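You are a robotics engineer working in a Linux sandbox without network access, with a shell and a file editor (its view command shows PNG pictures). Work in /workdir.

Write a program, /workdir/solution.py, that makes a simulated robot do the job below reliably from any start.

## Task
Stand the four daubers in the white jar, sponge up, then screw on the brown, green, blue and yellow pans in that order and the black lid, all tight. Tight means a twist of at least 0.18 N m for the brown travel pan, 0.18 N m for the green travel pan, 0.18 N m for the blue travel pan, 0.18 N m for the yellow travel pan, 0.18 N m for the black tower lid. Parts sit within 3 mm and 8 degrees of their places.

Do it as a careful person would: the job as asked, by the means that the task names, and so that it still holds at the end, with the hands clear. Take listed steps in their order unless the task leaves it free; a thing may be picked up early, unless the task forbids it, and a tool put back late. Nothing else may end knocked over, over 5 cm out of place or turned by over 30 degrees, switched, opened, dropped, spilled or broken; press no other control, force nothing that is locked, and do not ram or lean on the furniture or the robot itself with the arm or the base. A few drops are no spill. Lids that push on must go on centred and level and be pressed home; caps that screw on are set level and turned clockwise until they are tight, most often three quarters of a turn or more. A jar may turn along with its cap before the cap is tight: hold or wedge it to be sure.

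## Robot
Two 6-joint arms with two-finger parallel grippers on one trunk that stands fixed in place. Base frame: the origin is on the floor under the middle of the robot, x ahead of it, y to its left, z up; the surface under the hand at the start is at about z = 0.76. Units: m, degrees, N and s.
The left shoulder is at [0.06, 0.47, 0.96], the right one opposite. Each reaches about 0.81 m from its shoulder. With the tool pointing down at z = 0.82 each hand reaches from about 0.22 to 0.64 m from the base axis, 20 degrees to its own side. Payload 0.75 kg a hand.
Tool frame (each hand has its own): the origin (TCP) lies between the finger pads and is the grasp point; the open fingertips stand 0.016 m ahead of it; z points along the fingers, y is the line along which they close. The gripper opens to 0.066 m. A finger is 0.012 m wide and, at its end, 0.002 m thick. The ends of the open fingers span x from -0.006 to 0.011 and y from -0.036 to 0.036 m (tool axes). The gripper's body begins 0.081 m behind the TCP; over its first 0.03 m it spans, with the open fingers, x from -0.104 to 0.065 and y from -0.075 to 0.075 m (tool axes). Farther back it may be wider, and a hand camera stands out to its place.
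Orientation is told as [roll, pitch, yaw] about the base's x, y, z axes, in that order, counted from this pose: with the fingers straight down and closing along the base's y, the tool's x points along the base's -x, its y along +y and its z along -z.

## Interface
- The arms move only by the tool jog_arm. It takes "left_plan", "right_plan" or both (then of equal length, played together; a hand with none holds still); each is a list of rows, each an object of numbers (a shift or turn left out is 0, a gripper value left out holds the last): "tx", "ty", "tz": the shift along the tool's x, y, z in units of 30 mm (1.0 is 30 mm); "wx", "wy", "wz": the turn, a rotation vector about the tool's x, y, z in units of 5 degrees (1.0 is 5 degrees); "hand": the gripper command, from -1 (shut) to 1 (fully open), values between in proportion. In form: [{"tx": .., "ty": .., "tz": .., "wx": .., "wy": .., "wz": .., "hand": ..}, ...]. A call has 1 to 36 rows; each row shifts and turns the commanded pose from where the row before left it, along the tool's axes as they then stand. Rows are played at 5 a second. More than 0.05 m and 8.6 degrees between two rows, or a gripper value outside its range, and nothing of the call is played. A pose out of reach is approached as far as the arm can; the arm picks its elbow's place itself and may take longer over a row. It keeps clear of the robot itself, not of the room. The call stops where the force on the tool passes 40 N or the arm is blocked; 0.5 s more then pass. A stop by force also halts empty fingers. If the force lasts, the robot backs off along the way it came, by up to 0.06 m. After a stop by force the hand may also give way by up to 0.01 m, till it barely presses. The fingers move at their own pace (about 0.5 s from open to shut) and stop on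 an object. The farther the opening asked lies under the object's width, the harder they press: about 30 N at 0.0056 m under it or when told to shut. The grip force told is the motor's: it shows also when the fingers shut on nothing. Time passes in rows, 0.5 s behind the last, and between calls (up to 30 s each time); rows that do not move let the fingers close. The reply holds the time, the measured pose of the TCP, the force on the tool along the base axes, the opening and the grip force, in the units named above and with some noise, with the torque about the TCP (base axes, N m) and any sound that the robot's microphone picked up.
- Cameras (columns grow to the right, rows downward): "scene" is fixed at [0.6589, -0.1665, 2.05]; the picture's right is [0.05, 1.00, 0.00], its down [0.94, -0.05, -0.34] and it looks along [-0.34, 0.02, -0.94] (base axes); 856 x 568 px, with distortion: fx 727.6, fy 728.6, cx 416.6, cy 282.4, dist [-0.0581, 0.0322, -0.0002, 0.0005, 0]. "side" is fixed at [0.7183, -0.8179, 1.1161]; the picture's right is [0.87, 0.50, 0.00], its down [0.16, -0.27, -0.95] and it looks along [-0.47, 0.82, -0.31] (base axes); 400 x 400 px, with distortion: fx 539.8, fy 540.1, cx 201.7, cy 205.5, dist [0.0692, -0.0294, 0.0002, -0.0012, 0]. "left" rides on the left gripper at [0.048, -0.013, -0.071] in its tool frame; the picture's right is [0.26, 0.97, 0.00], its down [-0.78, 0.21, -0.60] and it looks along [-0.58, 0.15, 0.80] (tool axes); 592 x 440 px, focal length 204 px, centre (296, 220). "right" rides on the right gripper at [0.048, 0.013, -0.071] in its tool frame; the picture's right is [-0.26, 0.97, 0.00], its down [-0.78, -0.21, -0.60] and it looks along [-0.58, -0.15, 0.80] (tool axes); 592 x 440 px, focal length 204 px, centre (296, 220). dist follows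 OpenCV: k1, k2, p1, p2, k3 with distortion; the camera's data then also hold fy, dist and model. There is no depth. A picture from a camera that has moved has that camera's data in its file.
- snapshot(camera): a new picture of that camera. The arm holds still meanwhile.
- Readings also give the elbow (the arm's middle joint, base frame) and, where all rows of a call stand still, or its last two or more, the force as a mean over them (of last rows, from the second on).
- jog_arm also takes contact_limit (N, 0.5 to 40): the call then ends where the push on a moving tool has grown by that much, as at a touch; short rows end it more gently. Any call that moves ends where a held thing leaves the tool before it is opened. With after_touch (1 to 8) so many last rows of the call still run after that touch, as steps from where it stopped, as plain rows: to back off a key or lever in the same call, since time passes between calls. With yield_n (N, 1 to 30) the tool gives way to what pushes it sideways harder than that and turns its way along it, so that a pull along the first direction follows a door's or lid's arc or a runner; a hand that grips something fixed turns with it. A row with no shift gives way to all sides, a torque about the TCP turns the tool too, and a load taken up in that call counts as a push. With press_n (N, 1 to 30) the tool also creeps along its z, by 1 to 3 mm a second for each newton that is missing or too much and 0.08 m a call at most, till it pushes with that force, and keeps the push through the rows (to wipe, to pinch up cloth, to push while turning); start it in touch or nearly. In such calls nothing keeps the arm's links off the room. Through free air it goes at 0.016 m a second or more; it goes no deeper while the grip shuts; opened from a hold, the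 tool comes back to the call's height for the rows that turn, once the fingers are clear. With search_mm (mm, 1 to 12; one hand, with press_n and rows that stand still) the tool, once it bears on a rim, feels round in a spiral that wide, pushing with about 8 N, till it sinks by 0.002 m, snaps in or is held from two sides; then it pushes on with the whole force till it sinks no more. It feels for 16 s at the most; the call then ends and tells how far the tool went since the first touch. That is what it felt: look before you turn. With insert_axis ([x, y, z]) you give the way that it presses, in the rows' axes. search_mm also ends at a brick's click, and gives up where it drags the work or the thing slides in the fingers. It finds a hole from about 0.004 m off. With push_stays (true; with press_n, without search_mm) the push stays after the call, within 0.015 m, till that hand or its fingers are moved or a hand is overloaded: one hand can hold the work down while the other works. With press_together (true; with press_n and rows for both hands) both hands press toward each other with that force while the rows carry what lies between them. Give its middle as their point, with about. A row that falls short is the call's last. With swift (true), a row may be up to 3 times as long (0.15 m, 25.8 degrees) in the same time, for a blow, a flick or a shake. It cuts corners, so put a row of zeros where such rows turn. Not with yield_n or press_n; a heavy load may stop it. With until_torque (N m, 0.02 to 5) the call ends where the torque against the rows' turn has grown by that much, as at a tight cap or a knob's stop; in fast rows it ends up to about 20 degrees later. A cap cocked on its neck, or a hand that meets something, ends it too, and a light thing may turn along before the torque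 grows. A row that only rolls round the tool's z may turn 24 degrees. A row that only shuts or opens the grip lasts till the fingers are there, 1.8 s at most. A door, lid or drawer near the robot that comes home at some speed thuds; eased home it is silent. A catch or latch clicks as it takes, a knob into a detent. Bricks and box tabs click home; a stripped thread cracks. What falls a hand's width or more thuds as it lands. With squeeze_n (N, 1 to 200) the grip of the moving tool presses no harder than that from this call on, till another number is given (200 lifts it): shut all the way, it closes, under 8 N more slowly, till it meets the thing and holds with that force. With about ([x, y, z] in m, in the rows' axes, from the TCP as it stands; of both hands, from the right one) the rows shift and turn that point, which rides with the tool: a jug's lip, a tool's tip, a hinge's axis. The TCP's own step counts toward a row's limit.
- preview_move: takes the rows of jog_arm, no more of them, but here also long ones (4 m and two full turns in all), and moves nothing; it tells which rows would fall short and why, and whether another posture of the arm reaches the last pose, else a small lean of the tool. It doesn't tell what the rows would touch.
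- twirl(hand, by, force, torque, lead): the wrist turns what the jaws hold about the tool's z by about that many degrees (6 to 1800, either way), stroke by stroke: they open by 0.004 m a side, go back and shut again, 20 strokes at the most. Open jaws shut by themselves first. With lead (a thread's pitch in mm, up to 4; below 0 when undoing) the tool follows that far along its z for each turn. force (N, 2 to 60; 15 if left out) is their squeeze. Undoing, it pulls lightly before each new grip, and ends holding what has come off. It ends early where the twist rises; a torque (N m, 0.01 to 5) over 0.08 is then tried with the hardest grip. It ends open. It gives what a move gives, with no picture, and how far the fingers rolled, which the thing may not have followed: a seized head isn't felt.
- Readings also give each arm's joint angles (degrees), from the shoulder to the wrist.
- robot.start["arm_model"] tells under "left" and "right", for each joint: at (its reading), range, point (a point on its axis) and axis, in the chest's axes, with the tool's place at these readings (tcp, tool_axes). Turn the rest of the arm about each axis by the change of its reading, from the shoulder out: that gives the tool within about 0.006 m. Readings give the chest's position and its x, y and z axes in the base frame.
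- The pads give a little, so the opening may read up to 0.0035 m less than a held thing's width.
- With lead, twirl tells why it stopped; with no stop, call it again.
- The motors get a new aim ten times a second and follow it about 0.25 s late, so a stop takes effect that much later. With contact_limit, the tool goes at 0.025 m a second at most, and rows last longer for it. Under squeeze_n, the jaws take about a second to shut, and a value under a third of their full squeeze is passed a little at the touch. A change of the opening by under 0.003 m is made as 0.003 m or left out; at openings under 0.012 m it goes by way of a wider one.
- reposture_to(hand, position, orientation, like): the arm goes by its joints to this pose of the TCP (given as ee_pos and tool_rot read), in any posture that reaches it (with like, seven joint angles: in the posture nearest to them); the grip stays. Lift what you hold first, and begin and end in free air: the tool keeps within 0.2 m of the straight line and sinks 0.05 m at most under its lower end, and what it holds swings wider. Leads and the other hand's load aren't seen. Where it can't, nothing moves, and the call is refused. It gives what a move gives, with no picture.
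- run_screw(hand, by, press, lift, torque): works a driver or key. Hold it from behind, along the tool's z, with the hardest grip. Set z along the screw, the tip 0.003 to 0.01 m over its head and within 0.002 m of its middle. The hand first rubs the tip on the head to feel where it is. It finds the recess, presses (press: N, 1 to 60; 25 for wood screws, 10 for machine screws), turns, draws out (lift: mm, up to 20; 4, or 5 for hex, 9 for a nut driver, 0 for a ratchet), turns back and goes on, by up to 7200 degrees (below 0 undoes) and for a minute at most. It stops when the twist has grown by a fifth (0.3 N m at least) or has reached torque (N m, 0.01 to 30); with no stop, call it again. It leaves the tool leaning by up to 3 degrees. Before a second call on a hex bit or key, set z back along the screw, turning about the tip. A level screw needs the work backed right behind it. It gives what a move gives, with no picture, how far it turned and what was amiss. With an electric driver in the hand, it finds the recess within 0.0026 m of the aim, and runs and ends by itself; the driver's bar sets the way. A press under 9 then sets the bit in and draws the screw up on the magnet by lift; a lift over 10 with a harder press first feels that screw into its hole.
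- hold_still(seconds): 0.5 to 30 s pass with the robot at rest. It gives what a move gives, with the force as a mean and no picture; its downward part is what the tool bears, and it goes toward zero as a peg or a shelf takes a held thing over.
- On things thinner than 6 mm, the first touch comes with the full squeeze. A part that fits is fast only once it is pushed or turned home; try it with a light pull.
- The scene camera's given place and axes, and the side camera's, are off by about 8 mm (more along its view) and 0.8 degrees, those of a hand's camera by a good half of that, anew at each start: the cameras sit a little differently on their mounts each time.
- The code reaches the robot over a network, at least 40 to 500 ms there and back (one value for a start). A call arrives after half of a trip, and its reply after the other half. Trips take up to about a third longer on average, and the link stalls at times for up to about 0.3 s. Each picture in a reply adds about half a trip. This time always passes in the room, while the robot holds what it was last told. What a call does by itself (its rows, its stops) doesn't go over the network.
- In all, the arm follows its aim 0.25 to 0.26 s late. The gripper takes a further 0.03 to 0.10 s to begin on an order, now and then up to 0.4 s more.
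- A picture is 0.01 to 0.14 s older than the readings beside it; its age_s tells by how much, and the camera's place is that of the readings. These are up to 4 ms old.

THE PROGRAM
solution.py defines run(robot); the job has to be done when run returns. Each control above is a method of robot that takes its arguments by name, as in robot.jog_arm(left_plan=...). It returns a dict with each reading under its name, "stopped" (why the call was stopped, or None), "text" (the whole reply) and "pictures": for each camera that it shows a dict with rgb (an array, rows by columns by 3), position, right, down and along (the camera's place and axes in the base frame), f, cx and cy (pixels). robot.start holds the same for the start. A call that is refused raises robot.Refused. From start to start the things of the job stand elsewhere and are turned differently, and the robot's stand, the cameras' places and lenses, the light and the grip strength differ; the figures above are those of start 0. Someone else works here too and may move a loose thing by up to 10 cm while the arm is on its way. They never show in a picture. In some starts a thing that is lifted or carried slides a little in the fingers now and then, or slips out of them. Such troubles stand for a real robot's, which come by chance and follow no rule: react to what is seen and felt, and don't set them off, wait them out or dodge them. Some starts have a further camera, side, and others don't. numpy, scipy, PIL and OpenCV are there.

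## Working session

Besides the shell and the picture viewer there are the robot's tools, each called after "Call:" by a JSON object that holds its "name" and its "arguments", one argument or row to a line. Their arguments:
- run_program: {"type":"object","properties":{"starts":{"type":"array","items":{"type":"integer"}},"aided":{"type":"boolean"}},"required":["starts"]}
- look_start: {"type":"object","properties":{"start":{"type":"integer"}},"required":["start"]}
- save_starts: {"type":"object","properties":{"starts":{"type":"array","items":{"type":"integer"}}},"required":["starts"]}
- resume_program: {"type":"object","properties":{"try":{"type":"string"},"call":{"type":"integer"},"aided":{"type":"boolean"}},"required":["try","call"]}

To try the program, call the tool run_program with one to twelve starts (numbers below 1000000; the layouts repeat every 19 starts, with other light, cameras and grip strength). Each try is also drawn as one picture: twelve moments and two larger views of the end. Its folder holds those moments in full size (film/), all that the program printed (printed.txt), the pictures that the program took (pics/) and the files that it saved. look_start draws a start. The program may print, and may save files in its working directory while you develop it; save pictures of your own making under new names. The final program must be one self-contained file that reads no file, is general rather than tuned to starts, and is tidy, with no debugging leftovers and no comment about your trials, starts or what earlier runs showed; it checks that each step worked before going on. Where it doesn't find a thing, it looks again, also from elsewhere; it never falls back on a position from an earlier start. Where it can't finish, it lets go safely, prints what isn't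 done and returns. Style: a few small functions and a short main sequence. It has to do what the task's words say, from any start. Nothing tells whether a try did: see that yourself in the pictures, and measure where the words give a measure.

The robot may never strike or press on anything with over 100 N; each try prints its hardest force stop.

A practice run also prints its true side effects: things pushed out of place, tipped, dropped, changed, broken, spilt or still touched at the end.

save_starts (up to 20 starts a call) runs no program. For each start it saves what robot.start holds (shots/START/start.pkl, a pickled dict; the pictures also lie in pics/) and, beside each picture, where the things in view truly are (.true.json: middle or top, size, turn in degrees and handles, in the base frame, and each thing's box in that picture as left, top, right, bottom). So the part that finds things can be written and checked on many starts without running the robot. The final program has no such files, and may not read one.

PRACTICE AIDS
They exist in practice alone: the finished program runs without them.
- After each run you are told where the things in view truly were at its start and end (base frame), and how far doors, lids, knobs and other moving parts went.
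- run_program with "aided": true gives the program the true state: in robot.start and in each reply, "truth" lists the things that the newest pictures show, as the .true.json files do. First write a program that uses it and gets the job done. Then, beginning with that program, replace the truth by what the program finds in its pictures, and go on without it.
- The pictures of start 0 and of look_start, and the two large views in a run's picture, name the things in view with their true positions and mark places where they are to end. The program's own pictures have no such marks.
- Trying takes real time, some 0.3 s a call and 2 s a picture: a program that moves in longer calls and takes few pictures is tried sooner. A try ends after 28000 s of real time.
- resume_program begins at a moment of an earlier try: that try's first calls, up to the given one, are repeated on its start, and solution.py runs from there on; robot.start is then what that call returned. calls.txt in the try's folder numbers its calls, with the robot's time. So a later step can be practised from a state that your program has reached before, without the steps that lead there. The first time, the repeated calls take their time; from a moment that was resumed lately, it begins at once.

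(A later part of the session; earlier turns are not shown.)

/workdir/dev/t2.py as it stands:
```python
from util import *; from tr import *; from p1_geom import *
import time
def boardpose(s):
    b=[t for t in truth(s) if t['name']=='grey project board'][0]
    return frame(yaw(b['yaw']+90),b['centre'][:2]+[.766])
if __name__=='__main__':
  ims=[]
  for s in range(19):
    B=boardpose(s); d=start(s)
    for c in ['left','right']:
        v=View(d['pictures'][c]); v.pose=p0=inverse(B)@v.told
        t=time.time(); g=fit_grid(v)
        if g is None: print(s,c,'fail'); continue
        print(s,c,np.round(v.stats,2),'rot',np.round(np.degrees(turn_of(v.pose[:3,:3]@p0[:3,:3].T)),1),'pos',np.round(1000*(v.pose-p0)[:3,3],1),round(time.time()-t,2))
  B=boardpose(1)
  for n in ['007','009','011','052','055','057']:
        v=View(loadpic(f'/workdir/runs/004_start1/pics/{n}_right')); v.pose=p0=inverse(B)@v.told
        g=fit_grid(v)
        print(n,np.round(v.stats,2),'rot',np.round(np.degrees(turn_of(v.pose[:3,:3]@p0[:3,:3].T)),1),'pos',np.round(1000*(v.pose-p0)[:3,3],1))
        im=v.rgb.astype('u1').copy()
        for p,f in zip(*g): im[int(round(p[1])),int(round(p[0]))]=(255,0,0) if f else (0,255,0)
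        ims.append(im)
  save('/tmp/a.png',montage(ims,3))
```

```bash
cd /workdir && ls runs | tail -12; grep -n "grip\|TROUBLE\|load\|== step" runs/037_start24/dbg.txt | tail -60
```

```text
035_start18
035_start7
035_start8
036_start16
037_start13
037_start16
037_start19
037_start24
037_start25
037_start29
037_start31
037_start35
27:   load 18 [ 5.  -0.1 29.6] tilt [-0.1 -0. ] was [ 4.9 -0.1 29.8] tilt [-0.1  0. ] q 1.00
31:== step 2 0 call 90 pic 20
35:   grip 0.0134 12.6 [0.1 0.1 0.2]
37:   load 22 [16.4  0.1 12. ] tilt [-57.3   0.1] was [15.1  0.  12.1] tilt [-57.3  -0. ] q 1.00
41:   grip 0.0134 13.2 [-0.   0.1  1.1]
44:   load 24 [10.8 -0.1 22.5] tilt [-41.3  -0.6] was [11.5  0.1 21.6] tilt [-40.5  -0.4] q 1.00
47:   grip 0.0138 13.2 [-0.  -0.4  1.2]
48:   load 26 [ 3.2 -0.  31.5] tilt [-0.2  0.2] was [ 3.  -0.1 31.7] tilt [-0.1  0.2] q 1.00
51:   load 27 [ 3.2  0.3 31.3] tilt [-0.1  0.2] was [ 3.2 -0.  31.5] tilt [-0.2  0.2] q 1.00
53:   load 28 [ 3.1 -0.2 31. ] tilt [0.  0.1] was [ 3.2  0.3 31.3] tilt [-0.1  0.2] q 0.75
57:== step 3 0 call 167 pic 30
61:   grip 0.0136 13.7 [ 0.9 -0.3  0.7]
62:   load 32 [ 4.6  0.1 31. ] tilt [0.2 0.1] was [ 3.9 -0.1 31.1] tilt [-0.2  0.2] q 1.00
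67:   grip 0.0134 13.1 [0.9 0.1 0. ]
68:   load 34 [ 3.4  0.1 30.4] tilt [-0.3 -0. ] was [ 3.9 -0.  30.5] tilt [-0.1  0. ] q 1.00
72:   load 35 [ 3.4 -0.  30.1] tilt [-0.3 -0. ] was [ 3.4  0.1 30.4] tilt [-0.3 -0. ] q 1.00
74:   load 36 [ 3.6  0.3 30. ] tilt [-0.2  0. ] was [ 3.4 -0.  30.1] tilt [-0.3 -0. ] q 0.84
78:== step 4 0 call 230 pic 38
80:   grip 0.0539 33.0 [0.7 0.  0.3]
81:   load 40 [ 2.6  0.6 22.6] tilt [ 4.8 -6.1] was [ 3.7  0.  21.8] tilt [-0.3 -0.1] q 0.93
83:   load 41 [ 1.9  1.  23.3] tilt [ 6.8 -7.8] was [ 2.6  0.6 22.6] tilt [ 4.8 -6.1] q 1.00
84:   load 42 [ 1.7  1.2 23.3] tilt [ 7.4 -8.4] was [ 1.9  1.  23.3] tilt [ 6.8 -7.8] q 1.00
87:   load 43 [ 1.7  1.2 23.2] tilt [ 8.1 -8.7] was [ 1.7  1.2 23.3] tilt [ 7.4 -8.4] q 1.00
89:   load 44 [ 1.9  1.2 25.5] tilt [-1.  -8.9] was [ 1.7  1.2 23.2] tilt [ 8.1 -8.7] q 0.66
91:   load 45 [ 4.1  1.1 23.4] tilt [-7.9 -7.8] was [ 1.9  1.2 25.5] tilt [-1.  -8.9] q 0.99
94:   load 47 [ 4.1  1.  23. ] tilt [-7.7 -7.7] was [ 4.1  1.1 23.4] tilt [-7.9 -7.8] q 0.94
96:   load 49 [ 4.2  0.5 23.5] tilt [-8.7 -2.3] was [ 4.1  1.  23. ] tilt [-7.7 -7.7] q 0.96
99:   load 50 [ 4.2 -0.  23. ] tilt [-10.5   0.6] was [ 4.2  0.5 23.5] tilt [-8.7 -2.3] q 0.96
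101:   load 51 [ 4.  -0.3 23.2] tilt [-11.6   1.4] was [ 4.2 -0.  23. ] tilt [-10.5   0.6] q 0.99
105:== step 4 1 call 347 pic 53
110:   grip 0.0519 33.1 [ 1.  -0.1  1.4]
111:   load 55 [ 2.5  0.4 23.4] tilt [ 0. -1.] was [ 4.   0.1 22.9] tilt [-0.3 -0.3] q 0.98
113:   load 56 [ 2.4  0.4 23.6] tilt [ 0.1 -1.2] was [ 2.5  0.4 23.4] tilt [ 0. -1.] q 0.97
114:   load 57 [ 2.4  0.3 23.7] tilt [ 0.1 -1. ] was [ 2.4  0.4 23.6] tilt [ 0.1 -1.2] q 1.00
116:   load 58 [ 2.2  0.2 23.6] tilt [ 0.9 -0.9] was [ 2.4  0.3 23.7] tilt [ 0.1 -1. ] q 1.00
118:   load 59 [ 2.3  0.3 23.5] tilt [ 0.7 -1.1] was [ 2.2  0.2 23.6] tilt [ 0.9 -0.9] q 1.00
120:   load 61 [ 2.4  0.2 22.9] tilt [ 0.9 -0.8] was [ 2.3  0.3 23.5] tilt [ 0.7 -1.1] q 0.99
122:   load 63 [ 2.2  0.2 23.1] tilt [ 1.4 -0.8] was [ 2.4  0.2 22.9] tilt [ 0.9 -0.8] q 0.96
126:== step 4 2 call 437 pic 65
129:   grip 0.052 33.0 [1.1 0.1 0.8]
130:   load 67 [ 2.6  0.5 22.8] tilt [ 0.2 -0.8] was [ 4.1  0.  22.3] tilt [-0.2 -0.1] q 0.96
132:   load 68 [ 2.5  0.5 22.8] tilt [ 0.4 -0.9] was [ 2.6  0.5 22.8] tilt [ 0.2 -0.8] q 0.98
133:   load 69 [ 2.4  0.5 23. ] tilt [ 0.5 -0.8] was [ 2.5  0.5 22.8] tilt [ 0.4 -0.9] q 0.97
135:   load 70 [ 2.3  0.5 22.8] tilt [ 1.7 -1. ] was [ 2.4  0.5 23. ] tilt [ 0.5 -0.8] q 0.97
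137:   load 71 [ 2.5  0.1 22.9] tilt [ 0.9 -0.4] was [ 2.3  0.5 22.8] tilt [ 1.7 -1. ] q 0.99
139:   load 73 [ 2.6  0.1 22.5] tilt [ 0.9 -0.4] was [ 2.5  0.1 22.9] tilt [ 0.9 -0.4] q 0.99
141:   load 75 [ 2.4  0.2 22.4] tilt [ 2.  -0.6] was [ 2.6  0.1 22.5] tilt [ 0.9 -0.4] q 0.96
143:   load 76 [ 2.3  0.2 22.5] tilt [ 2.6 -0.4] was [ 2.4  0.2 22.4] tilt [ 2.  -0.6] q 0.92
147:== step 4 3 call 526 pic 78
151:   grip 0.0519 33.3 [0.2 0.3 1.3]
153:   load 80 [ 3.  -0.  23.4] tilt [0.2 0.7] was [ 3.2 -0.  22.8] tilt [-0.1  0.1] q 1.00
159:   grip 0.0519 33.0 [0.3 0.4 1.6]
160:   load 82 [ 3.   0.4 32.9] tilt [-0.1 -0.8] was [ 3.3  0.  23.1] tilt [-0.1 -0.1] q 0.98
161:TROUBLE the yellow has slipped in the fingers at call 575 pic 82
164:== step 4 3 call 603 pic 90
165:TROUBLE no loose yellow was found at call 603 pic 90
168:== step 4 3 call 627 pic 98
169:TROUBLE no loose yellow was found at call 627 pic 98
171:== step 4 3 call 651 pic 106
172:TROUBLE no loose yellow was found at call 651 pic 106
```

```bash
cd /workdir && for r in runs/03[0-7]_start*; do awk -v r=$r '/seen /{k=$2} /   grip /{print r, k, $0; getline; if ($0 ~ /bad/) print "BAD"; }' $r/dbg.txt; done | grep -v dauber | awk '{print $2,$4,$5}' | sort | awk '{k=$1; a[k]=a[k]" "$2} END{for(k in a) print k, a[k]}'
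```

```text
jar  0.0526 0.0526 0.0526 0.0527 0.0528 0.0528 0.0528 0.0528 0.0529 0.0529 0.0531 0.0531 0.0531 0.0532 0.0533 0.0533 0.0533 0.0534 0.0534 0.0534 0.0536 0.0536 0.0536
brown  0.0518 0.0518 0.0518 0.052 0.0521 0.0522 0.0522 0.0523 0.0523 0.0524 0.0524 0.0524 0.0524 0.0524 0.0524 0.0525 0.0525 0.0525 0.0525 0.0526 0.0526 0.0527 0.0528 0.053 0.0533 0.0533 0.0533 0.0533 0.0533 0.0533 0.0534 0.0536 0.0538 0.0539 0.0539 0.0545
lid  0.0518 0.0518 0.0518 0.0518 0.0521 0.0521 0.0522 0.0522 0.0522 0.0522 0.0523 0.0524 0.0524 0.0524 0.0525 0.0525 0.0525 0.0526 0.0526 0.0526 0.0526 0.0528 0.0529 0.053 0.053 0.053 0.0531 0.0534 0.0536
yellow  0.0517 0.0518 0.0518 0.0518 0.0518 0.0519 0.0519 0.0519 0.0519 0.0519 0.0519 0.0521 0.0521 0.0521 0.0521 0.0522 0.0522 0.0522 0.0524 0.0524 0.0524 0.0524 0.0525 0.0525 0.0525 0.0525 0.0525 0.0525 0.0525 0.0526 0.0526 0.0527 0.0527 0.0527 0.0528 0.0528 0.0528 0.0529 0.053 0.053 0.053 0.0533 0.0533 0.0533 0.0533 0.0533 0.0533 0.0534 0.0535
green  0.0517 0.0518 0.0518 0.0518 0.0518 0.0518 0.0518 0.0519 0.0519 0.0519 0.0519 0.052 0.052 0.0521 0.0521 0.0521 0.0521 0.0521 0.0521 0.0521 0.0522 0.0522 0.0522 0.0522 0.0523 0.0524 0.0524 0.0524 0.0524 0.0524 0.0524 0.0525 0.0525 0.0525 0.0525 0.0525 0.0525 0.0526 0.0526 0.0526 0.0528 0.0528 0.0528 0.0529 0.0529 0.0529 0.0532 0.0533
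blue  0.0518 0.0518 0.0518 0.0518 0.0518 0.052 0.052 0.052 0.0521 0.0521 0.0521 0.0522 0.0522 0.0522 0.0523 0.0524 0.0524 0.0524 0.0524 0.0525 0.0525 0.0527 0.0528 0.053 0.0531 0.0532 0.0533 0.0536awk: fatal: cannot open file `runs/030_start9/dbg.txt' for reading: No such file or directory
awk: fatal: cannot open file `runs/031_start9/dbg.txt' for reading: No such file or directory
awk: fatal: cannot open file `runs/036_start16/dbg.txt' for reading: No such file or directory
```

```bash
cd /workdir/dev && cat t42.py; python t42.py 037_start24 brown 39 40 41 42 43 44 45 47 49 50 51; sed -n 76,106p ../runs/037_start24/dbg.txt
```

```text
import sys; args=sys.argv[1:]; sys.argv=sys.argv[:1]
from show import *; from bench import truths
import t2,re
run=args[0]; V=looks(run); B=t2.boardpose(int(re.search(r'start(\d+)',run)[1])%19)
D=open('/workdir/runs/%s/dbg.txt'%run).read()
for n in map(int,args[2:]):
    v=V[n]; T={k:(c,t) for k,c,t,z in truths(v,B)}; k=args[1]
    m=re.search(r'load %d \[(.*?)\]'%n,D)
    s=''
    if m and k in T:
        p=np.array(m[1].split(),float)/1e3; est=carry(v.tool,p)+UP*height(k)/2
        s='est-true %s true in tool %s'%((est-T[k][0])*1e3,carry(inverse(v.tool),T[k][0]-UP*height(k)/2)*1e3)+' meas %s'%(p*1e3)
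    print(n,'tool',sh(v.tool),k,T.get(k,[0])[0]*1e3,T.get(k,[0,0])[1],'jar',T['jar'][0]*1e3 if 'jar' in T else '',s)
[0, 0]
39 tool [  96.1 -246.8   74.1] tilt [-0.7 -0.4] brown [  93.7 -247.9    9. ] 11 jar [-69.9  -5.4  17. ] 
40 tool [-107.1  -32.2   92.5] tilt [ 1.7 -1.2] brown [-105.   -30.7   80. ] 12 jar [-69.9  -5.4  17. ] est-true [ 1.  -1.1 -0.7] true in tool [ 2.3 -0.9 21.8] meas [ 2.6  0.6 22.6]
41 tool [-73.1  -8.2  70.1] tilt [0.8 7.5] brown [-70.9  -4.5  57. ] 4 jar [-69.9  -5.4  17. ] est-true [ 0.2 -0.6 -0.6] true in tool [ 2.1  0.3 22.7] meas [ 1.9  1.  23.3]
42 tool [-72.4 -10.8  59.8] tilt [1.9 9.6] brown [-69.8  -6.4  47. ] 1 jar [-69.9  -5.4  17. ] est-true [ 0.3 -0.6 -0.8] true in tool [ 1.9  0.4 22.6] meas [ 1.7  1.2 23.3]
43 tool [-70.3  -7.6  53.2] tilt [ 2.4 11.4] brown [-67.9  -3.4  41. ] 0 jar [-67.9  -3.4  17. ] est-true [ 0.7  0.2 -1.2] true in tool [ 1.1  0.8 22. ] meas [ 1.7  1.2 23.2]
44 tool [-64.2  -8.7  59.1] tilt [ 2.7 12.6] brown [-65.9  -3.3  47. ] 24 jar [-64.2   5.8  26. ] est-true [ 3.   2.5 -3. ] true in tool [ 1.9 -2.2 21.9] meas [ 1.9  1.2 25.5]
45 tool [-107.9  -28.3   95.9] tilt [ 0.2 -0.8] brown [-106.1  -26.7   83. ] 11 jar [-102.1  -27.6   61. ] est-true [ 2.3 -0.8 -1.2] true in tool [ 2.5 -0.7 22.1] meas [ 4.1  1.1 23.4]
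47 tool [-68.2  -5.5 132.5] tilt [ -2.1 -10.3] brown [-70.9  -5.5 119. ] 0 jar [-70.9  -5.5  97. ] est-true [ 0.3 -0.3 -0.5] true in tool [ 4.5  0.8 22.4] meas [ 4.1  1.  23. ]
49 tool [-65.9  -5.  133.3] tilt [ -1.4 -10.8] brown [-68.9  -5.4 120. ] 6 jar [-70.8  -6.5  97. ] est-true [ 0.4 -0.3 -1.1] true in tool [ 4.6  0.2 22.3] meas [ 4.2  0.5 23.5]
50 tool [-67.5  -6.4 132.7] tilt [ 3.8 -8.9] brown [-68.8  -6.4 119. ] 3 jar [-69.8  -6.4  98. ] est-true [ 0.6 -0.1 -0.4] true in tool [ 4.5 -0.4 22.5] meas [ 4.2 -0.  23. ]
51 tool [-67.1  -7.8  84.3] tilt [0.2 0.4] brown [-67.9  -5.4  71. ] 12 jar [-70.   -1.4  50. ] est-true [-0.4  1.6 -0.6] true in tool [ 2.4 -0.3 22.5] meas [ 4.  -0.3 23.2]
   slots 74.0 0.30 [96, 97, 96, 93]
survey jar[-70  -5] bro[  95 -248] gre[50 25] blu[  41 -116] yel[-91 174] lid[ -43 -248]
== step 4 0 call 230 pic 38
   seen brown [  95.  -248.1   -0. ] tilt [ 0.1 -0.1] moved [ 0.   0.3 -0. ]
   grip 0.0539 33.0 [0.7 0.  0.3]
   load 40 [ 2.6  0.6 22.6] tilt [ 4.8 -6.1] was [ 3.7  0.  21.8] tilt [-0.3 -0.1] q 0.93
   seen jar [-69.4  -5.7   0. ] tilt [-0.  0.] moved [ 1.  -0.5  0. ]
   load 41 [ 1.9  1.  23.3] tilt [ 6.8 -7.8] was [ 2.6  0.6 22.6] tilt [ 4.8 -6.1] q 1.00
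   load 42 [ 1.7  1.2 23.3] tilt [ 7.4 -8.4] was [ 1.9  1.  23.3] tilt [ 6.8 -7.8] q 1.00
   move 0.8 [ 1.5  0.3 -1. ] [-1.3  0.6 -1. ] [ 1.4  0.3 -1. ] [-1.4  0.9 -1. ] [-0.1 -0.5 -0.8] 0.4
   SEAT brown [ 0.4 -0.2  7.2] [-0.1 -0.4  1.3] [2.3 2.7 1.4] az 56
   load 43 [ 1.7  1.2 23.2] tilt [ 8.1 -8.7] was [ 1.7  1.2 23.3] tilt [ 7.4 -8.4] q 1.00
   gap 1.4 [-67.2  -3.2  30.6] tilt [0.  0.2]
   load 44 [ 1.9  1.2 25.5] tilt [-1.  -8.9] was [ 1.7  1.2 23.2] tilt [ 8.1 -8.7] q 0.66
   gap 7.4 [-62.9  -0.8  34.7] tilt [ -9.8 -17.7]
   load 45 [ 4.1  1.1 23.4] tilt [-7.9 -7.8] was [ 1.9  1.2 25.5] tilt [-1.  -8.9] q 0.99
   still jar q 0.11 colour 0.10 [ 0.3  1.5 -0. ]
   look 46 [ 0.3 -0.6 -1.4]
   load 47 [ 4.1  1.  23. ] tilt [-7.7 -7.7] was [ 4.1  1.1 23.4] tilt [-7.9 -7.8] q 0.94
 5:0.11/-0.05 10:0.11/-0.04 15:0.11/-0.02 20:0.10/0.03 25:0.09/-0.02 30:0.08/-0.07 35:0.07/0.02 40:0.10/-0.04 45:0.14/-0.06 50:0.08/0.01 55:0.06/0.03
   load 49 [ 4.2  0.5 23.5] tilt [-8.7 -2.3] was [ 4.1  1.  23. ] tilt [-7.7 -7.7] q 0.96
 5:0.08/-0.03 10:0.08/-0.06 15:0.08/0.04 20:0.06/0.07 25:0.11/-0.02 30:0.09/-0.02 35:0.12/0.00 40:0.11/-0.03 45:0.15/-0.07 50:0.21/-0.15 53:0.22/-0.18
   crept [-0.1 -1.2  0.3]
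   load 50 [ 4.2 -0.  23. ] tilt [-10.5   0.6] was [ 4.2  0.5 23.5] tilt [-8.7 -2.3] q 0.96
 5:0.33/-0.22 6.25:0.36/-0.21 7.5:0.19/-0.16 12.5:0.41/-0.29 13.75:0.39/-0.34 15:0.36/-0.29 16.25:0.38/-0.32 17.5:0.23/-0.22 20.5:0.51/-0.42
   load 51 [ 4.  -0.3 23.2] tilt [-11.6   1.4] was [ 4.2 -0.  23. ] tilt [-10.5   0.6] q 0.99
   seen brown [-69.   -5.8  29.1] tilt [-0. -0.] moved [ 0.4 -0.1 -0.1]
   tower [-69.   -6.   28.7] tilt [0.1 0.5] level 29.2 q 1.00
survey bro[-70  -5] gre[50 25] blu[  41 -116] yel[-91 174] lid[ -43 -248]
== step 4 1 call 347 pic 53
   look 54 [1.7 0.7 1.2]
```

```bash
cd /workdir && for r in runs/03[0-7]_start*; do [ -f $r/dbg.txt ] && awk -v r=$r '/seen /{k=$2; s=$0} /   grip /{g=$0; getline; while ($0 !~ /load|bad|==/) {if (getline <= 0) break}; if (k=="brown") print r, s, "|", g, "|", $0}' $r/dbg.txt; done | sed 's/  */ /g; s/runs.//' | cut -c1-230
```

```text
032_start1 seen brown [ -81.9 -153.2 0. ] tilt [-0. 0.] moved [0.3 0.1 0. ] | grip 0.0533 29.5 [-0.5 0.4 -0.6] | load 40 [ 2.3 0.3 21.3] tilt [-0.3 -0.7] was [ 2.5 0. 20.9] tilt [ 0.1 -0.2] q 0.97
032_start12 seen brown [ 109.2 -130.3 0. ] tilt [-0. 0.] moved [ 0.1 -0.5 -0. ] | grip 0.0524 21.8 [0.2 0.2 1.2] | load 39 [ 1.7 0.3 23.7] tilt [-0.1 -0.9] was [ 3.2 -0. 22.7] tilt [-0. 0.1] q 1.00
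032_start5 seen brown [ 95.1 -248.5 -0. ] tilt [ 0. -0.1] moved [-0.3 -1.1 -0. ] | grip 0.0539 30.7 [ 0.4 -0.1 -0.2] | load 67 [ 3.7 0.3 23.1] tilt [ 2.8 -0.6] was [ 3.4 0. 21.3] tilt [-0.1 -0.1] q 0.74
034_start0 seen brown [ 64.1 -159.4 0. ] tilt [ 0. -0.] moved [0.8 0.3 0. ] | grip 0.0518 30.0 [-0.4 -0.2 0.5] | load 38 [ 1.6 0.2 22.8] tilt [ 0.1 -0.5] was [ 2.6 0. 22. ] tilt [ 0.1 -0. ] q 0.96
034_start2 seen brown [ 93.2 -139.3 0.1] tilt [-0. 0.] moved [-0.2 -0.3 0. ] | grip 0.0524 32.6 [-0.2 0.6 1.6] | load 41 [ 2.4 0.2 23.5] tilt [ 0.1 -0.7] was [ 2.8 0. 23.1] tilt [-0.2 -0.2] q 0.96
034_start3 seen brown [ 119.3 -204.2 -1.4] tilt [ 9.6 -0.2] moved [0.7 0.4 0.1] | grip 0.0526 21.1 [-0.2 0.7 0.2] | load 46 [ 2. 0.2 22.4] tilt [-0.4 -0.7] was [ 2.8 0. 21.7] tilt [ 0.1 -0.1] q 0.97
034_start4 seen brown [ -86.8 -215.2 0. ] tilt [ 0. -0.] moved [ 0.7 -0.2 0. ] | grip 0.0522 33.6 [ 0.1 -0.5 0.3] | load 47 [ 2. 0.2 22.2] tilt [ 0.3 -0.6] was [ 3.1 0. 21.8] tilt [ 0.2 -0.1] q 0.95
034_start6 seen brown [ 99.8 -241.2 -0. ] tilt [ 0.1 -0.1] moved [-0.5 0.2 -0. ] | grip 0.0538 32.9 [-0. 0.3 0.4] | load 44 [ 2.9 0.6 23.6] tilt [ 2.5 -6.3] was [ 3. 0. 21.9] tilt [ 0. -0.1] q 0.92
035_start10 seen brown [ 86.3 -234.4 0.1] tilt [-0. 0.] moved [-0.4 -0.4 0. ] | grip 0.0525 33.5 [-0.4 -1.2 0.5] | load 40 [ 2.9 0.1 22.8] tilt [-0.1 0.2] was [ 2.6 -0.1 22. ] tilt [0.2 0.3] q 0.99
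035_start11 seen brown [ -58.6 -278.2 -2.4] tilt [-0.1 -7.6] moved [ 0.5 -0.6 -0.1] | grip 0.0524 33.2 [ 0.2 0.3 -0.2] | load 52 [ 3.5 -0. 22.1] tilt [-0.4 0.3] was [ 3.2 -0. 21.3] tilt [-0.2 0. ] q 0.95
035_start12 seen brown [ 109.2 -130.3 0. ] tilt [-0. 0.] moved [ 0.1 -0.5 0. ] | grip 0.0526 22.2 [ 0.4 -0.6 0.2] | load 39 [ 2.9 0.3 22.8] tilt [-0.4 -0.8] was [ 3.4 -0. 21.7] tilt [-0. 0.2] q 0.99
035_start13 seen brown [-47.9 -9.4 0.1] tilt [-0. -0.] moved [ 0.6 -0.6 0. ] | grip 0.0528 33.4 [ 0. -0.3 -0.1] | load 44 [ 2.5 -0. 22.4] tilt [-0.6 0.4] was [ 3. -0. 21.4] tilt [-0. 0.2] q 0.97
035_start14 seen brown [ 52.1 -242.2 0. ] tilt [0. 0.] moved [0.4 0.1 0. ] | grip 0.0523 26.8 [0.5 0.1 0.5] | load 49 [ 2.6 0.1 22.7] tilt [-0.4 -0.5] was [ 3.5 0. 22. ] tilt [-0.1 -0.1] q 0.98
035_start14 seen brown [-72.8 63.4 29.2] tilt [0.1 0. ] moved [2.2 1.4 0. ] | grip 0.0533 27.2 [-0.5 0.1 0.2] | load 63 [ 6.6 -0.1 18.8] tilt [-23.4 0.3] was [ 6.4 -0.1 20.8] tilt [-23.1 0.5] q 0.90
035_start14 seen brown [-73. -27.7 29.2] tilt [-0. -0.] moved [1.9 1.1 0. ] | grip 0.0533 26.7 [-0.4 -0.6 0.1] | load 74 [ 2.6 -0.1 20.6] tilt [ 0.8 -0.2] was [ 2.6 -0. 21.6] tilt [0. 0.1] q 1.00
035_start15 seen brown [ 53.2 -166.3 0. ] tilt [-0. -0.] moved [ 0.3 -0.5 0. ] | grip 0.0524 32.6 [ 0.4 -0.4 0.3] | load 34 [ 3.7 0.3 22.1] tilt [ 0.6 -0.4] was [ 3.4 0. 21.8] tilt [-0.2 -0. ] q 0.91
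035_start16 seen brown [ 93.2 -173.3 0.1] tilt [-0. -0.] moved [ 0.3 -0.5 0.1] | grip 0.0521 22.3 [0.4 0.5 1.2] | load 46 [ 0.7 0. 22.5] tilt [-0.1 -0.6] was [ 3.4 -0. 22.7] tilt [0.1 0. ] q 0.96
035_start16 seen brown [ 49. -121.9 -0. ] tilt [-0. -0.] moved [-0.3 -0.7 -0. ] | grip 0.0533 21.7 [0.6 0.6 0. ] | load 79 [-0.5 -0.4 20. ] tilt [7. 3.] was [ 3.6 0. 21.5] tilt [-0. -0.1] q 0.52
035_start16 seen brown [ 12.6 -179.8 -0. ] tilt [0.1 0. ] moved [-0. -0.1 -0. ] | grip 0.053 21.9 [-0.8 0.3 0.1] | load 87 [-0.2 0.3 20.6] tilt [ 0.6 -1. ] was [ 2.2 0. 21.6] tilt [ 0.2 -0. ] q 0.95
035_start16 seen brown [ 20.9 -178.3 29.2] tilt [-0. -0.] moved [ 0.9 -0.5 0. ] | grip 0.0533 21.9 [-1.1 0.2 0.2] | load 108 [ 0.5 -0. 19.4] tilt [ 1.5 -0.6] was [ 1.9 0. 21.7] tilt [ 0.5 -0. ] q 0.96
035_start16 seen brown [ -60.2 -105.2 29.2] tilt [-0. -0.] moved [ 1.2 -0.3 0. ] | grip 0.0536 21.6 [0.4 0.4 0.4] | load 120 [-0.1 0.1 19.6] tilt [8.2 2.5] was [ 3.4 0. 21.9] tilt [ 0. -0.1] q 0.57
035_start16 seen brown [ -11.5 -117.8 29.2] tilt [-0. -0.] moved [ 1. -0.4 0. ] | grip 0.0533 22.5 [1.4 0.5 0.8] | load 133 [ 1.9 0.2 20.1] tilt [ 1.3 -1. ] was [ 4.4 0. 22.3] tilt [-0.1 -0.2] q 0.97
035_start17 seen brown [ 104.3 -115.3 0. ] tilt [-0. -0.] moved [-0.2 -0.7 0. ] | grip 0.0518 33.5 [-0.7 -0.1 0.7] | load 39 [ 1.7 0.3 22.6] tilt [ 0.6 -0.8] was [ 2.3 -0. 22.2] tilt [0.3 0. ] q 0.96
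035_start18 seen brown [ 125.3 -196.2 -2. ] tilt [ 8.3 -0.1] moved [-0.3 0.2 0.1] | grip 0.052 31.2 [-0.4 0.1 1. ] | load 41 [ 2.6 0.3 23.2] tilt [ 0.6 -0.9] was [ 2.6 0. 22.6] tilt [ 0.3 -0.1] q 0.95
035_start7 seen brown [-12. -63.3 0. ] tilt [-0. -0.] moved [-0. -1.3 0. ] | grip 0.0518 31.8 [-0.3 -0.1 0.4] | load 39 [ 2.1 -0. 22.5] tilt [-0.5 -0.4] was [ 2.7 -0. 21.9] tilt [-0. 0.1] q 0.98
035_start8 seen brown [ 99.2 -151.2 0. ] tilt [-0. -0.] moved [0.1 0.2 0. ] | grip 0.0525 21.8 [0.4 0.3 0.3] | load 45 [ 2.3 0.1 22.6] tilt [-0.3 -0.1] was [ 3.4 0. 21.8] tilt [ 0. -0.2] q 0.98
037_start13 seen brown [-47.9 -9.3 0. ] tilt [-0. -0.] moved [ 0.6 -0.4 0. ] | grip 0.0524 32.7 [ 0.2 -0.3 -0.1] | load 44 [ 2.4 0. 23.5] tilt [-0. 0.3] was [ 3.2 0. 21.4] tilt [ 0.1 -0.2] q 0.97
037_start13 seen brown [ 1.3 -15. -0. ] tilt [0. 0.] moved [ 0.4 -0.6 -0. ] | grip 0.0534 32.5 [-0.6 -0.2 -0.9] | load 72 [ 1.9 -0.1 21.6] tilt [0.1 0.5] was [ 2.4 -0. 20.6] tilt [-0.1 0.1] q 0.95
037_start16 seen brown [ 93.2 -173.4 0.1] tilt [-0. -0.] moved [ 0.3 -0.7 0.1] | grip 0.0527 21.9 [ 0. -0.2 -0.9] | load 39 [ 3.1 0.2 21.7] tilt [ 0.1 -0.6] was [ 3. 0. 20.5] tilt [-0.1 -0.1] q 0.96
037_start19 seen brown [ 64.2 -159.3 0. ] tilt [ 0. -0.] moved [-0.2 0.1 0. ] | grip 0.0524 31.3 [-0. 0.6 0.1] | load 40 [ 3. 0.4 22.5] tilt [ 0.7 -0.8] was [ 3. 0. 21.6] tilt [ 0.3 -0. ] q 0.98
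037_start24 seen brown [ 95. -248.1 -0. ] tilt [ 0.1 -0.1] moved [ 0. 0.3 -0. ] | grip 0.0539 33.0 [0.7 0. 0.3] | load 40 [ 2.6 0.6 22.6] tilt [ 4.8 -6.1] was [ 3.7 0. 21.8] tilt [-0.3 -0.1] q 0.93
037_start25 seen brown [ 99.7 -241.1 -0. ] tilt [ 0.1 -0.1] moved [-0.3 0.3 -0. ] | grip 0.0545 33.0 [-0. -0.4 -1.3] | load 48 [ 1.4 0.6 21.6] tilt [ 3. -8.5] was [ 3. -0.1 20.3] tilt [0.3 0.4] q 0.96
037_start25 seen brown [ 19.2 -30.9 29.2] tilt [-0. -0.] moved [ 0.9 -0.2 -0. ] | grip 0.0525 33.1 [0.6 0.2 0.2] | load 81 [ 3.2 0.3 21.9] tilt [ 0.7 -0.9] was [ 3.6 0. 21.7] tilt [-0.1 -0. ] q 0.99
037_start29 seen brown [ 86.3 -234.3 0. ] tilt [-0. 0.] moved [0.1 0.1 0. ] | grip 0.0525 26.4 [-0.4 -0.5 0.4] | load 41 [ 1.7 -0. 23.1] tilt [-0.4 -0. ] was [ 2.6 0. 21.9] tilt [ 0.1 -0.1] q 0.98
037_start31 seen brown [ 109.2 -130.3 0. ] tilt [-0. -0.] moved [-0.2 -0.3 0. ] | grip 0.0522 25.1 [-0.1 0.6 0.2] | load 48 [ 1.9 0.2 22.4] tilt [ 0.8 -0.9] was [ 2.9 -0. 21.7] tilt [0. 0.] q 0.96
037_start35 seen brown [ 93.3 -173.3 0. ] tilt [-0. -0.] moved [-0. -0.5 0. ] | grip 0.0523 32.9 [ 0.4 -0.5 0.8] | load 39 [ 3.3 0.1 23.5] tilt [-0.1 -0.2] was [ 3.4 -0. 22.3] tilt [-0.1 0.3] q 0.96
```

```bash
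cd /workdir/dev && cat t40.py; python t40.py 037_start24 562 582; sed -n 147,165p ../runs/037_start24/dbg.txt; cat logrobot.py
```

```text
import sys; from logrobot import readlog
import numpy as np
L=[x for x in readlog('/workdir/runs/'+sys.argv[1]) if x[0]!='note']
for i in range(int(sys.argv[2]),int(sys.argv[3])+1):
    n,kw,r=L[i]
    if n!='jog_arm': print(i,n,kw); continue
    s='left' if 'left_plan' in kw else 'right'; rows=kw[s+'_plan']
    tot=[sum(x.get(k,0) for x in rows) for k in ('tx','ty','tz','wx','wy','wz')]
    print(i,s,len(rows),np.round(np.array(tot)*[30,30,30,5,5,5],1),{k:v for k,v in kw.items() if 'plan' not in k},r[s+'_ee_pos'],r[s+'_tool_rot'],'F',r[s+'_contact_force'],r[s+'_gripper_width'],r[s+'_joint angles'],r['stopped'],[l for l in r['text'].split('\n') if not l.startswith(('left','right','chest','t:'))])
562 right 4 [-0.4 -0.5 -0.1  0.3 -0.3 -0.2] {} [0.3169, 0.0342, 0.787] [-1.1, -1.7, 47.0] F [2.6, 3.2, 0.4] 0.066 [63.5, 54.4, 0.0, 55.0, -1.6, 69.3, 17.1] None []
563 right 4 [ 0.8 -0.2 -0.9  0.1  0.3 -0. ] {} [0.3151, 0.0313, 0.7869] [-1.3, -0.8, 46.9] F [-0.7, -1.7, -0.5] 0.066 [63.5, 54.4, 0.0, 55.0, -1.5, 70.3, 17.1] None []
564 right 4 [-0.5 -0.   0.   0.  -0.2  0. ] {} [0.3163, 0.0338, 0.789] [-1.1, -1.2, 46.9] F [-0.1, -0.1, 0.5] 0.066 [63.5, 54.4, 0.0, 54.6, -1.5, 70.2, 17.1] None []
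565 right 6 [ 0.7 -0.3  2.2 -0.2  0.3  0.2] {} [0.3161, 0.0311, 0.7846] [-1.2, -0.8, 46.8] F [-0.8, -1.9, -0.1] 0.066 [63.4, 54.6, 0.0, 55.2, -1.4, 69.9, 17.1] None []
566 right 4 [-0.3  0.3  0.5 -0.1 -0.2 -0. ] {} [0.3173, 0.0342, 0.7852] [-0.9, -1.6, 46.8] F [3.2, 5.3, -0.9] 0.066 [63.4, 54.6, 0.0, 55.0, -1.4, 69.2, 17.1] None []
567 right 4 [ 0.9 -0.1 -0.3  0.1  0.3  0. ] {} [0.3156, 0.0312, 0.7852] [-1.1, -0.6, 46.7] F [-3.6, -5.8, -0.1] 0.066 [63.4, 54.5, 0.0, 55.1, -1.3, 70.2, 17.1] None []
568 right 4 [-0.5  0.1 -0.  -0.  -0.1  0. ] {} [0.3157, 0.0314, 0.7854] [-1.1, -0.7, 46.7] F [-2.2, -4.7, 0.8] 0.066 [63.4, 54.5, 0.0, 55.0, -1.3, 70.2, 17.1] None []
569 right 4 [-0.4  0.1 -0.1 -0.  -0.1  0. ] {} [0.3164, 0.0327, 0.787] [-1.0, -0.9, 46.7] F [-0.3, -0.3, 0.9] 0.066 [63.4, 54.6, 0.0, 54.7, -1.3, 70.2, 17.1] None []
570 right 3 [0 0 0 0 0 0] {'squeeze_n': 200} [0.3165, 0.0323, 0.7871] [-1.1, -1.0, 46.8] F [-2.4, -3.9, -1.5] 0.0519 [63.4, 54.5, 0.0, 54.9, -1.4, 70.1, 17.1] None []
571 right 7 [ -0.8  -0.3 -21.    0.    0.    0. ] {} [0.3164, 0.0323, 0.8039] [-1.1, -1.0, 46.7] F [0.4, 1.2, -1.2] 0.0519 [63.4, 53.0, 0.0, 54.2, -1.4, 72.2, 17.1] None []
572 right 8 [ -2.1  -0.7 -69.3   0.   -0.    0.1] {} [0.3164, 0.0334, 0.8708] [-1.1, -0.9, 46.6] F [1.3, 3.8, -0.5] 0.0519 [63.5, 49.1, 0.0, 48.8, -1.3, 81.6, 17.1] None []
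573 right 29 [  52.6   63.9  -30.    -0.2   -0.6 -161.1] {} [0.2769, -0.0852, 0.9047] [0.4, 1.6, -152.4] F [0.9, -0.6, -1.9] 0.0467 [61.1, 20.6, 0.0, 92.1, -1.4, 66.2, -145.9] None []
574 hold_still {'seconds': 0.5}
575 snapshot {'camera': 'right'}
576 right 3 [0 0 0 0 0 0] {'squeeze_n': 200} [0.2769, -0.0852, 0.9049] [0.4, 1.6, -152.4] F [0.6, 0.6, -0.5] 0.0656 [61.1, 20.6, 0.0, 92.1, -1.4, 66.2, -145.9] None ['heard: thud, thud']
577 right 8 [  1.1  -0.1 -30.   -0.    0.    0. ] {} [0.2777, -0.084, 0.9355] [0.3, 1.8, -152.5] F [0.9, 1.7, 0.1] 0.0656 [61.2, 18.7, 0.0, 88.8, -1.4, 71.2, -145.9] None []
578 right 36 [106.6 140.2 -71.1  -0.6   0.2 152. ] {} [0.2398, -0.3193, 1.0054] [-0.4, -1.5, 56.1] F [2.3, 2.1, 1.1] 0.0656 [40.0, -23.7, 0.0, 124.0, 0.0, 78.2, -16.1] None []
579 right 18 [ 51.4 -69.6 -26.4   0.2   0.5  58.9] {} [0.2246, -0.4126, 1.0306] [0.8, -0.7, -3.3] F [-0.3, -1.4, 0.0] 0.0656 [18.7, -36.2, 0.0, 127.5, 0.5, 87.7, 21.9] None []
580 snapshot {'camera': 'scene'}
581 right 10 [-4.500e+01  1.154e+02  8.580e+01  7.000e-01  1.000e-01 -1.000e-01] {} [0.2769, -0.3002, 0.9428] [-0.2, -0.1, -3.5] F [0.1, 0.0, -0.7] 0.0656 [38.2, -10.8, 0.0, 125.0, -0.2, 65.9, 41.8] None []
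582 hold_still {'seconds': 0.5}
== step 4 3 call 526 pic 78
move yellow left Grip(along=0.0095, opening=0.066, lean=0) 320 to [-75.  90.   0.]
   crept [ 0.6 -0.5 -0.1]
   seen yellow [-90.9 173.9   0. ] tilt [ 0. -0.] moved [ 0.2 -0.4  0. ]
   grip 0.0519 33.3 [0.2 0.3 1.3]
   crept [ 0.5 -0.4  0.2]
   load 80 [ 3.  -0.  23.4] tilt [0.2 0.7] was [ 3.2 -0.  22.8] tilt [-0.1  0.1] q 1.00
   crept [-0.2 -0.3 -0.9]
   look 81 [1.4 0.3 1.3]
   seen yellow [-73.5  90.   -0. ] tilt [0. 0.] moved [ 1.5 -0.  -0. ]
   move 1.2 [-1.2  0.1 -1.6] [-0.1  0.4 -1.6] [-1.2  0.6 -3.9] [ 1.  -0.6 -1.2] 0.2
   move 1.0 [-1.4 -1.4  0. ] [ 2.3 -0.6  1.5] [-1.4  0.   1.4] [ 1.4 -0.8  3.5] [-0.9  0.9 -0.9] [ 2.5 -0.4 -0.3] [-1.3  0.4 -0.3] [-1.   0.3 -0.1] 0.2
   grip 0.0519 33.0 [0.3 0.4 1.6]
   load 82 [ 3.   0.4 32.9] tilt [-0.1 -0.8] was [ 3.3  0.  23.1] tilt [-0.1 -0.1] q 0.98
TROUBLE the yellow has slipped in the fingers at call 575 pic 82
   crept [ 1.1 -1.  -0.1]
survey blu[-68  -2] lid[ -43 -248]
== step 4 3 call 603 pic 90
TROUBLE no loose yellow was found at call 603 pic 90
import pickle,numpy as np
class Log:
    def __init__(s,robot):
        s.robot=robot; s.start=robot.start; s.Refused=robot.Refused; s.n=0; s.pics=0; s.truth=robot.start.get('truth')
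        s.f=open('log.pkl','wb'); s.put('start',{},robot.start)
    def put(s,name,kw,r):
        pickle.dump((name,kw,r),s.f); s.f.flush()
    def note(s,**kw): s.put('note',kw,None)
    def __getattr__(s,name):
        def call(**kw):
            r=getattr(s.robot,name)(**kw); s.n+=1; s.put(name,kw,r)
            if name=='snapshot': s.pics+=1; s.truth=r.get('truth')
            for l in r.get('text','').split('\n'):
                if 'sound' in l or 'hear' in l: print('   SOUND',s.n,l)
            return r
        return call
def readlog(path):
    f=open(path+'/log.pkl','rb'); out=[]
    while True:
        try: out.append(pickle.load(f))
        except EOFError: return out
```

```bash
cd /workdir/dev && cat t38.py; ls ../runs/037_start24 | head -20; ls ../runs/037_start24/pics | sed -n 78,90p
```

```text
from show import *
ims=[]
for a in sys.argv[1:]:
    run,ns=a.split(':'); V=looks(run)
    for n in map(int,ns.split(',')):
        im=cv2.resize(np.clip(V[n].rgb*1.2,0,255).astype('u1'),(592,440)); cv2.putText(im,'%s %d'%(run,n),(3,14),0,.5,(255,255,0)); ims.append(im)
save('/tmp/a.png',montage(ims,min(3,len(ims))))
calls.txt
dbg.txt
film
film.png
log.pkl
pics
printed.txt
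solution.py
255_right.png
261_right.json
261_right.png
266_right.json
266_right.png
271_scene.json
271_scene.png
274_right.json
274_right.png
285_right.json
285_right.png
288_right.json
288_right.png
```

```bash
cd /workdir/runs/037_start24/pics && ls *scene.png | tr '\n' ' '; python -c "
import cv2,numpy as np,glob
f=sorted(glob.glob('*scene.png'))
a=cv2.imread('580_scene.png') if '580_scene.png' in f else cv2.imread(f[-3])
cv2.imwrite('/tmp/a.png',a)"
```

```text
000_scene.png 004_scene.png 033_scene.png 075_scene.png 114_scene.png 202_scene.png 271_scene.png 395_scene.png 489_scene.png 581_scene.png 637_scene.png 661_scene.png 685_scene.png 
```

View /tmp/a.png

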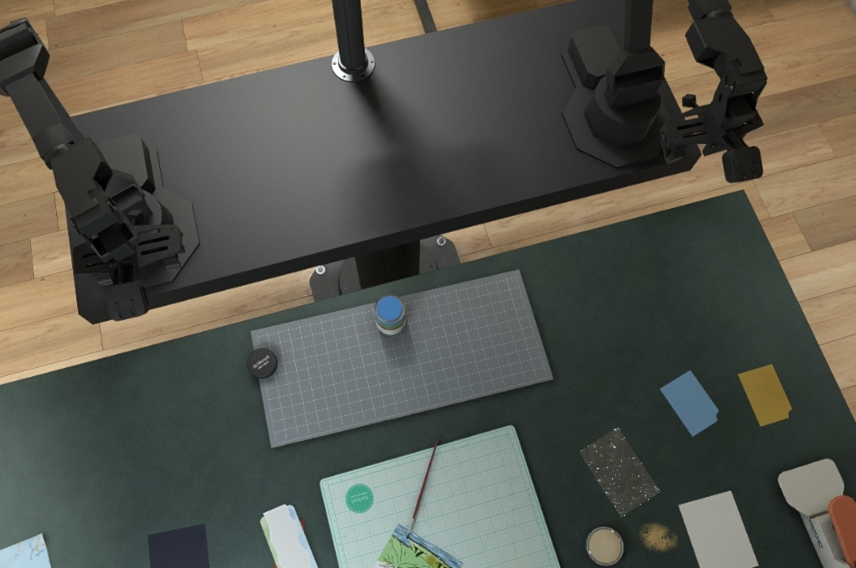

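```bash
cd /workdir && python - <<'E'
import re,glob,numpy as np,collections
T=collections.defaultdict(list); D=[]
for f in sorted(glob.glob('runs/03[2-7]_start*/dbg.txt')):
    k=None; last=None; pend=None
    for l in open(f):
        m=re.match(r'\s+seen (\w+) \[(.*?)\]',l)
        if m:
            pend=m[1]; p=np.array(m[2].split(),float)
            if last and last[0]==m[1] and last[2]>=0 and 'tower' not in l:
                if last[2]==1: D.append(np.r_[(p-last[1])[:2]])
            seen=(m[1],p)
        if l.startswith('   grip'): k=pend
        m=re.match(r'\s+tower \[(.*?)\]',l)
        if m: last=[seen[0],seen[1],1]
        elif l.startswith('   SEAT'): last=None
        m=re.match(r'\s+load \d+ \[.*?\] tilt \[(.*?)\].* q (.*)',l)
        if m and float(m[2])>.5: T[k].append((abs(float(m[1].split()[1])),f[5:16]))
for k,v in T.items():
    v.sort(); print(k,len(v),np.percentile([a for a,_ in v],[50,90,99]).round(1),[(a,b) for a,b in v if a>2.2][:14])
D=np.array(D); print(len(D),np.median(D,0),np.percentile(np.hypot(*D.T),[50,75,90,97]))
E
```

```text
dauber 418 [0.1 0.3 0.5] []
brown 330 [ 0.7  4.2 11.5] [(2.3, '037_start16'), (2.3, '037_start24'), (2.5, '035_start16'), (2.5, '035_start16'), (3.0, '034_start3/'), (3.0, '035_start16'), (3.1, '035_start16'), (3.2, '034_start6/'), (3.3, '034_start6/'), (4.1, '035_start16'), (4.6, '037_start25'), (4.9, '034_start6/'), (5.6, '034_start6/'), (5.6, '034_start6/')]
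green 200 [0.6 1.1 1.4] []
blue 179 [0.6 1.7 2.4] [(2.3, '037_start31'), (2.3, '037_start31'), (2.3, '037_start31'), (2.6, '037_start31'), (2.7, '035_start16')]
yellow 186 [0.6 1.  1.6] [(2.4, '035_start16'), (2.5, '035_start16')]
lid 178 [0.5 2.9 4.3] [(2.6, '035_start7/'), (2.8, '035_start7/'), (2.9, '037_start31'), (3.0, '034_start4/'), (3.8, '037_start31'), (3.8, '037_start31'), (3.9, '037_start31'), (3.9, '037_start31'), (4.0, '037_start31'), (4.0, '037_start31'), (4.0, '037_start31'), (4.0, '037_start31'), (4.1, '037_start31'), (4.1, '037_start31')]
jar 23 [0.3 0.9 1.1] []
104 [ 0.2 -0.1] [0.28284271 0.41231056 0.52993212 0.63245553]
```

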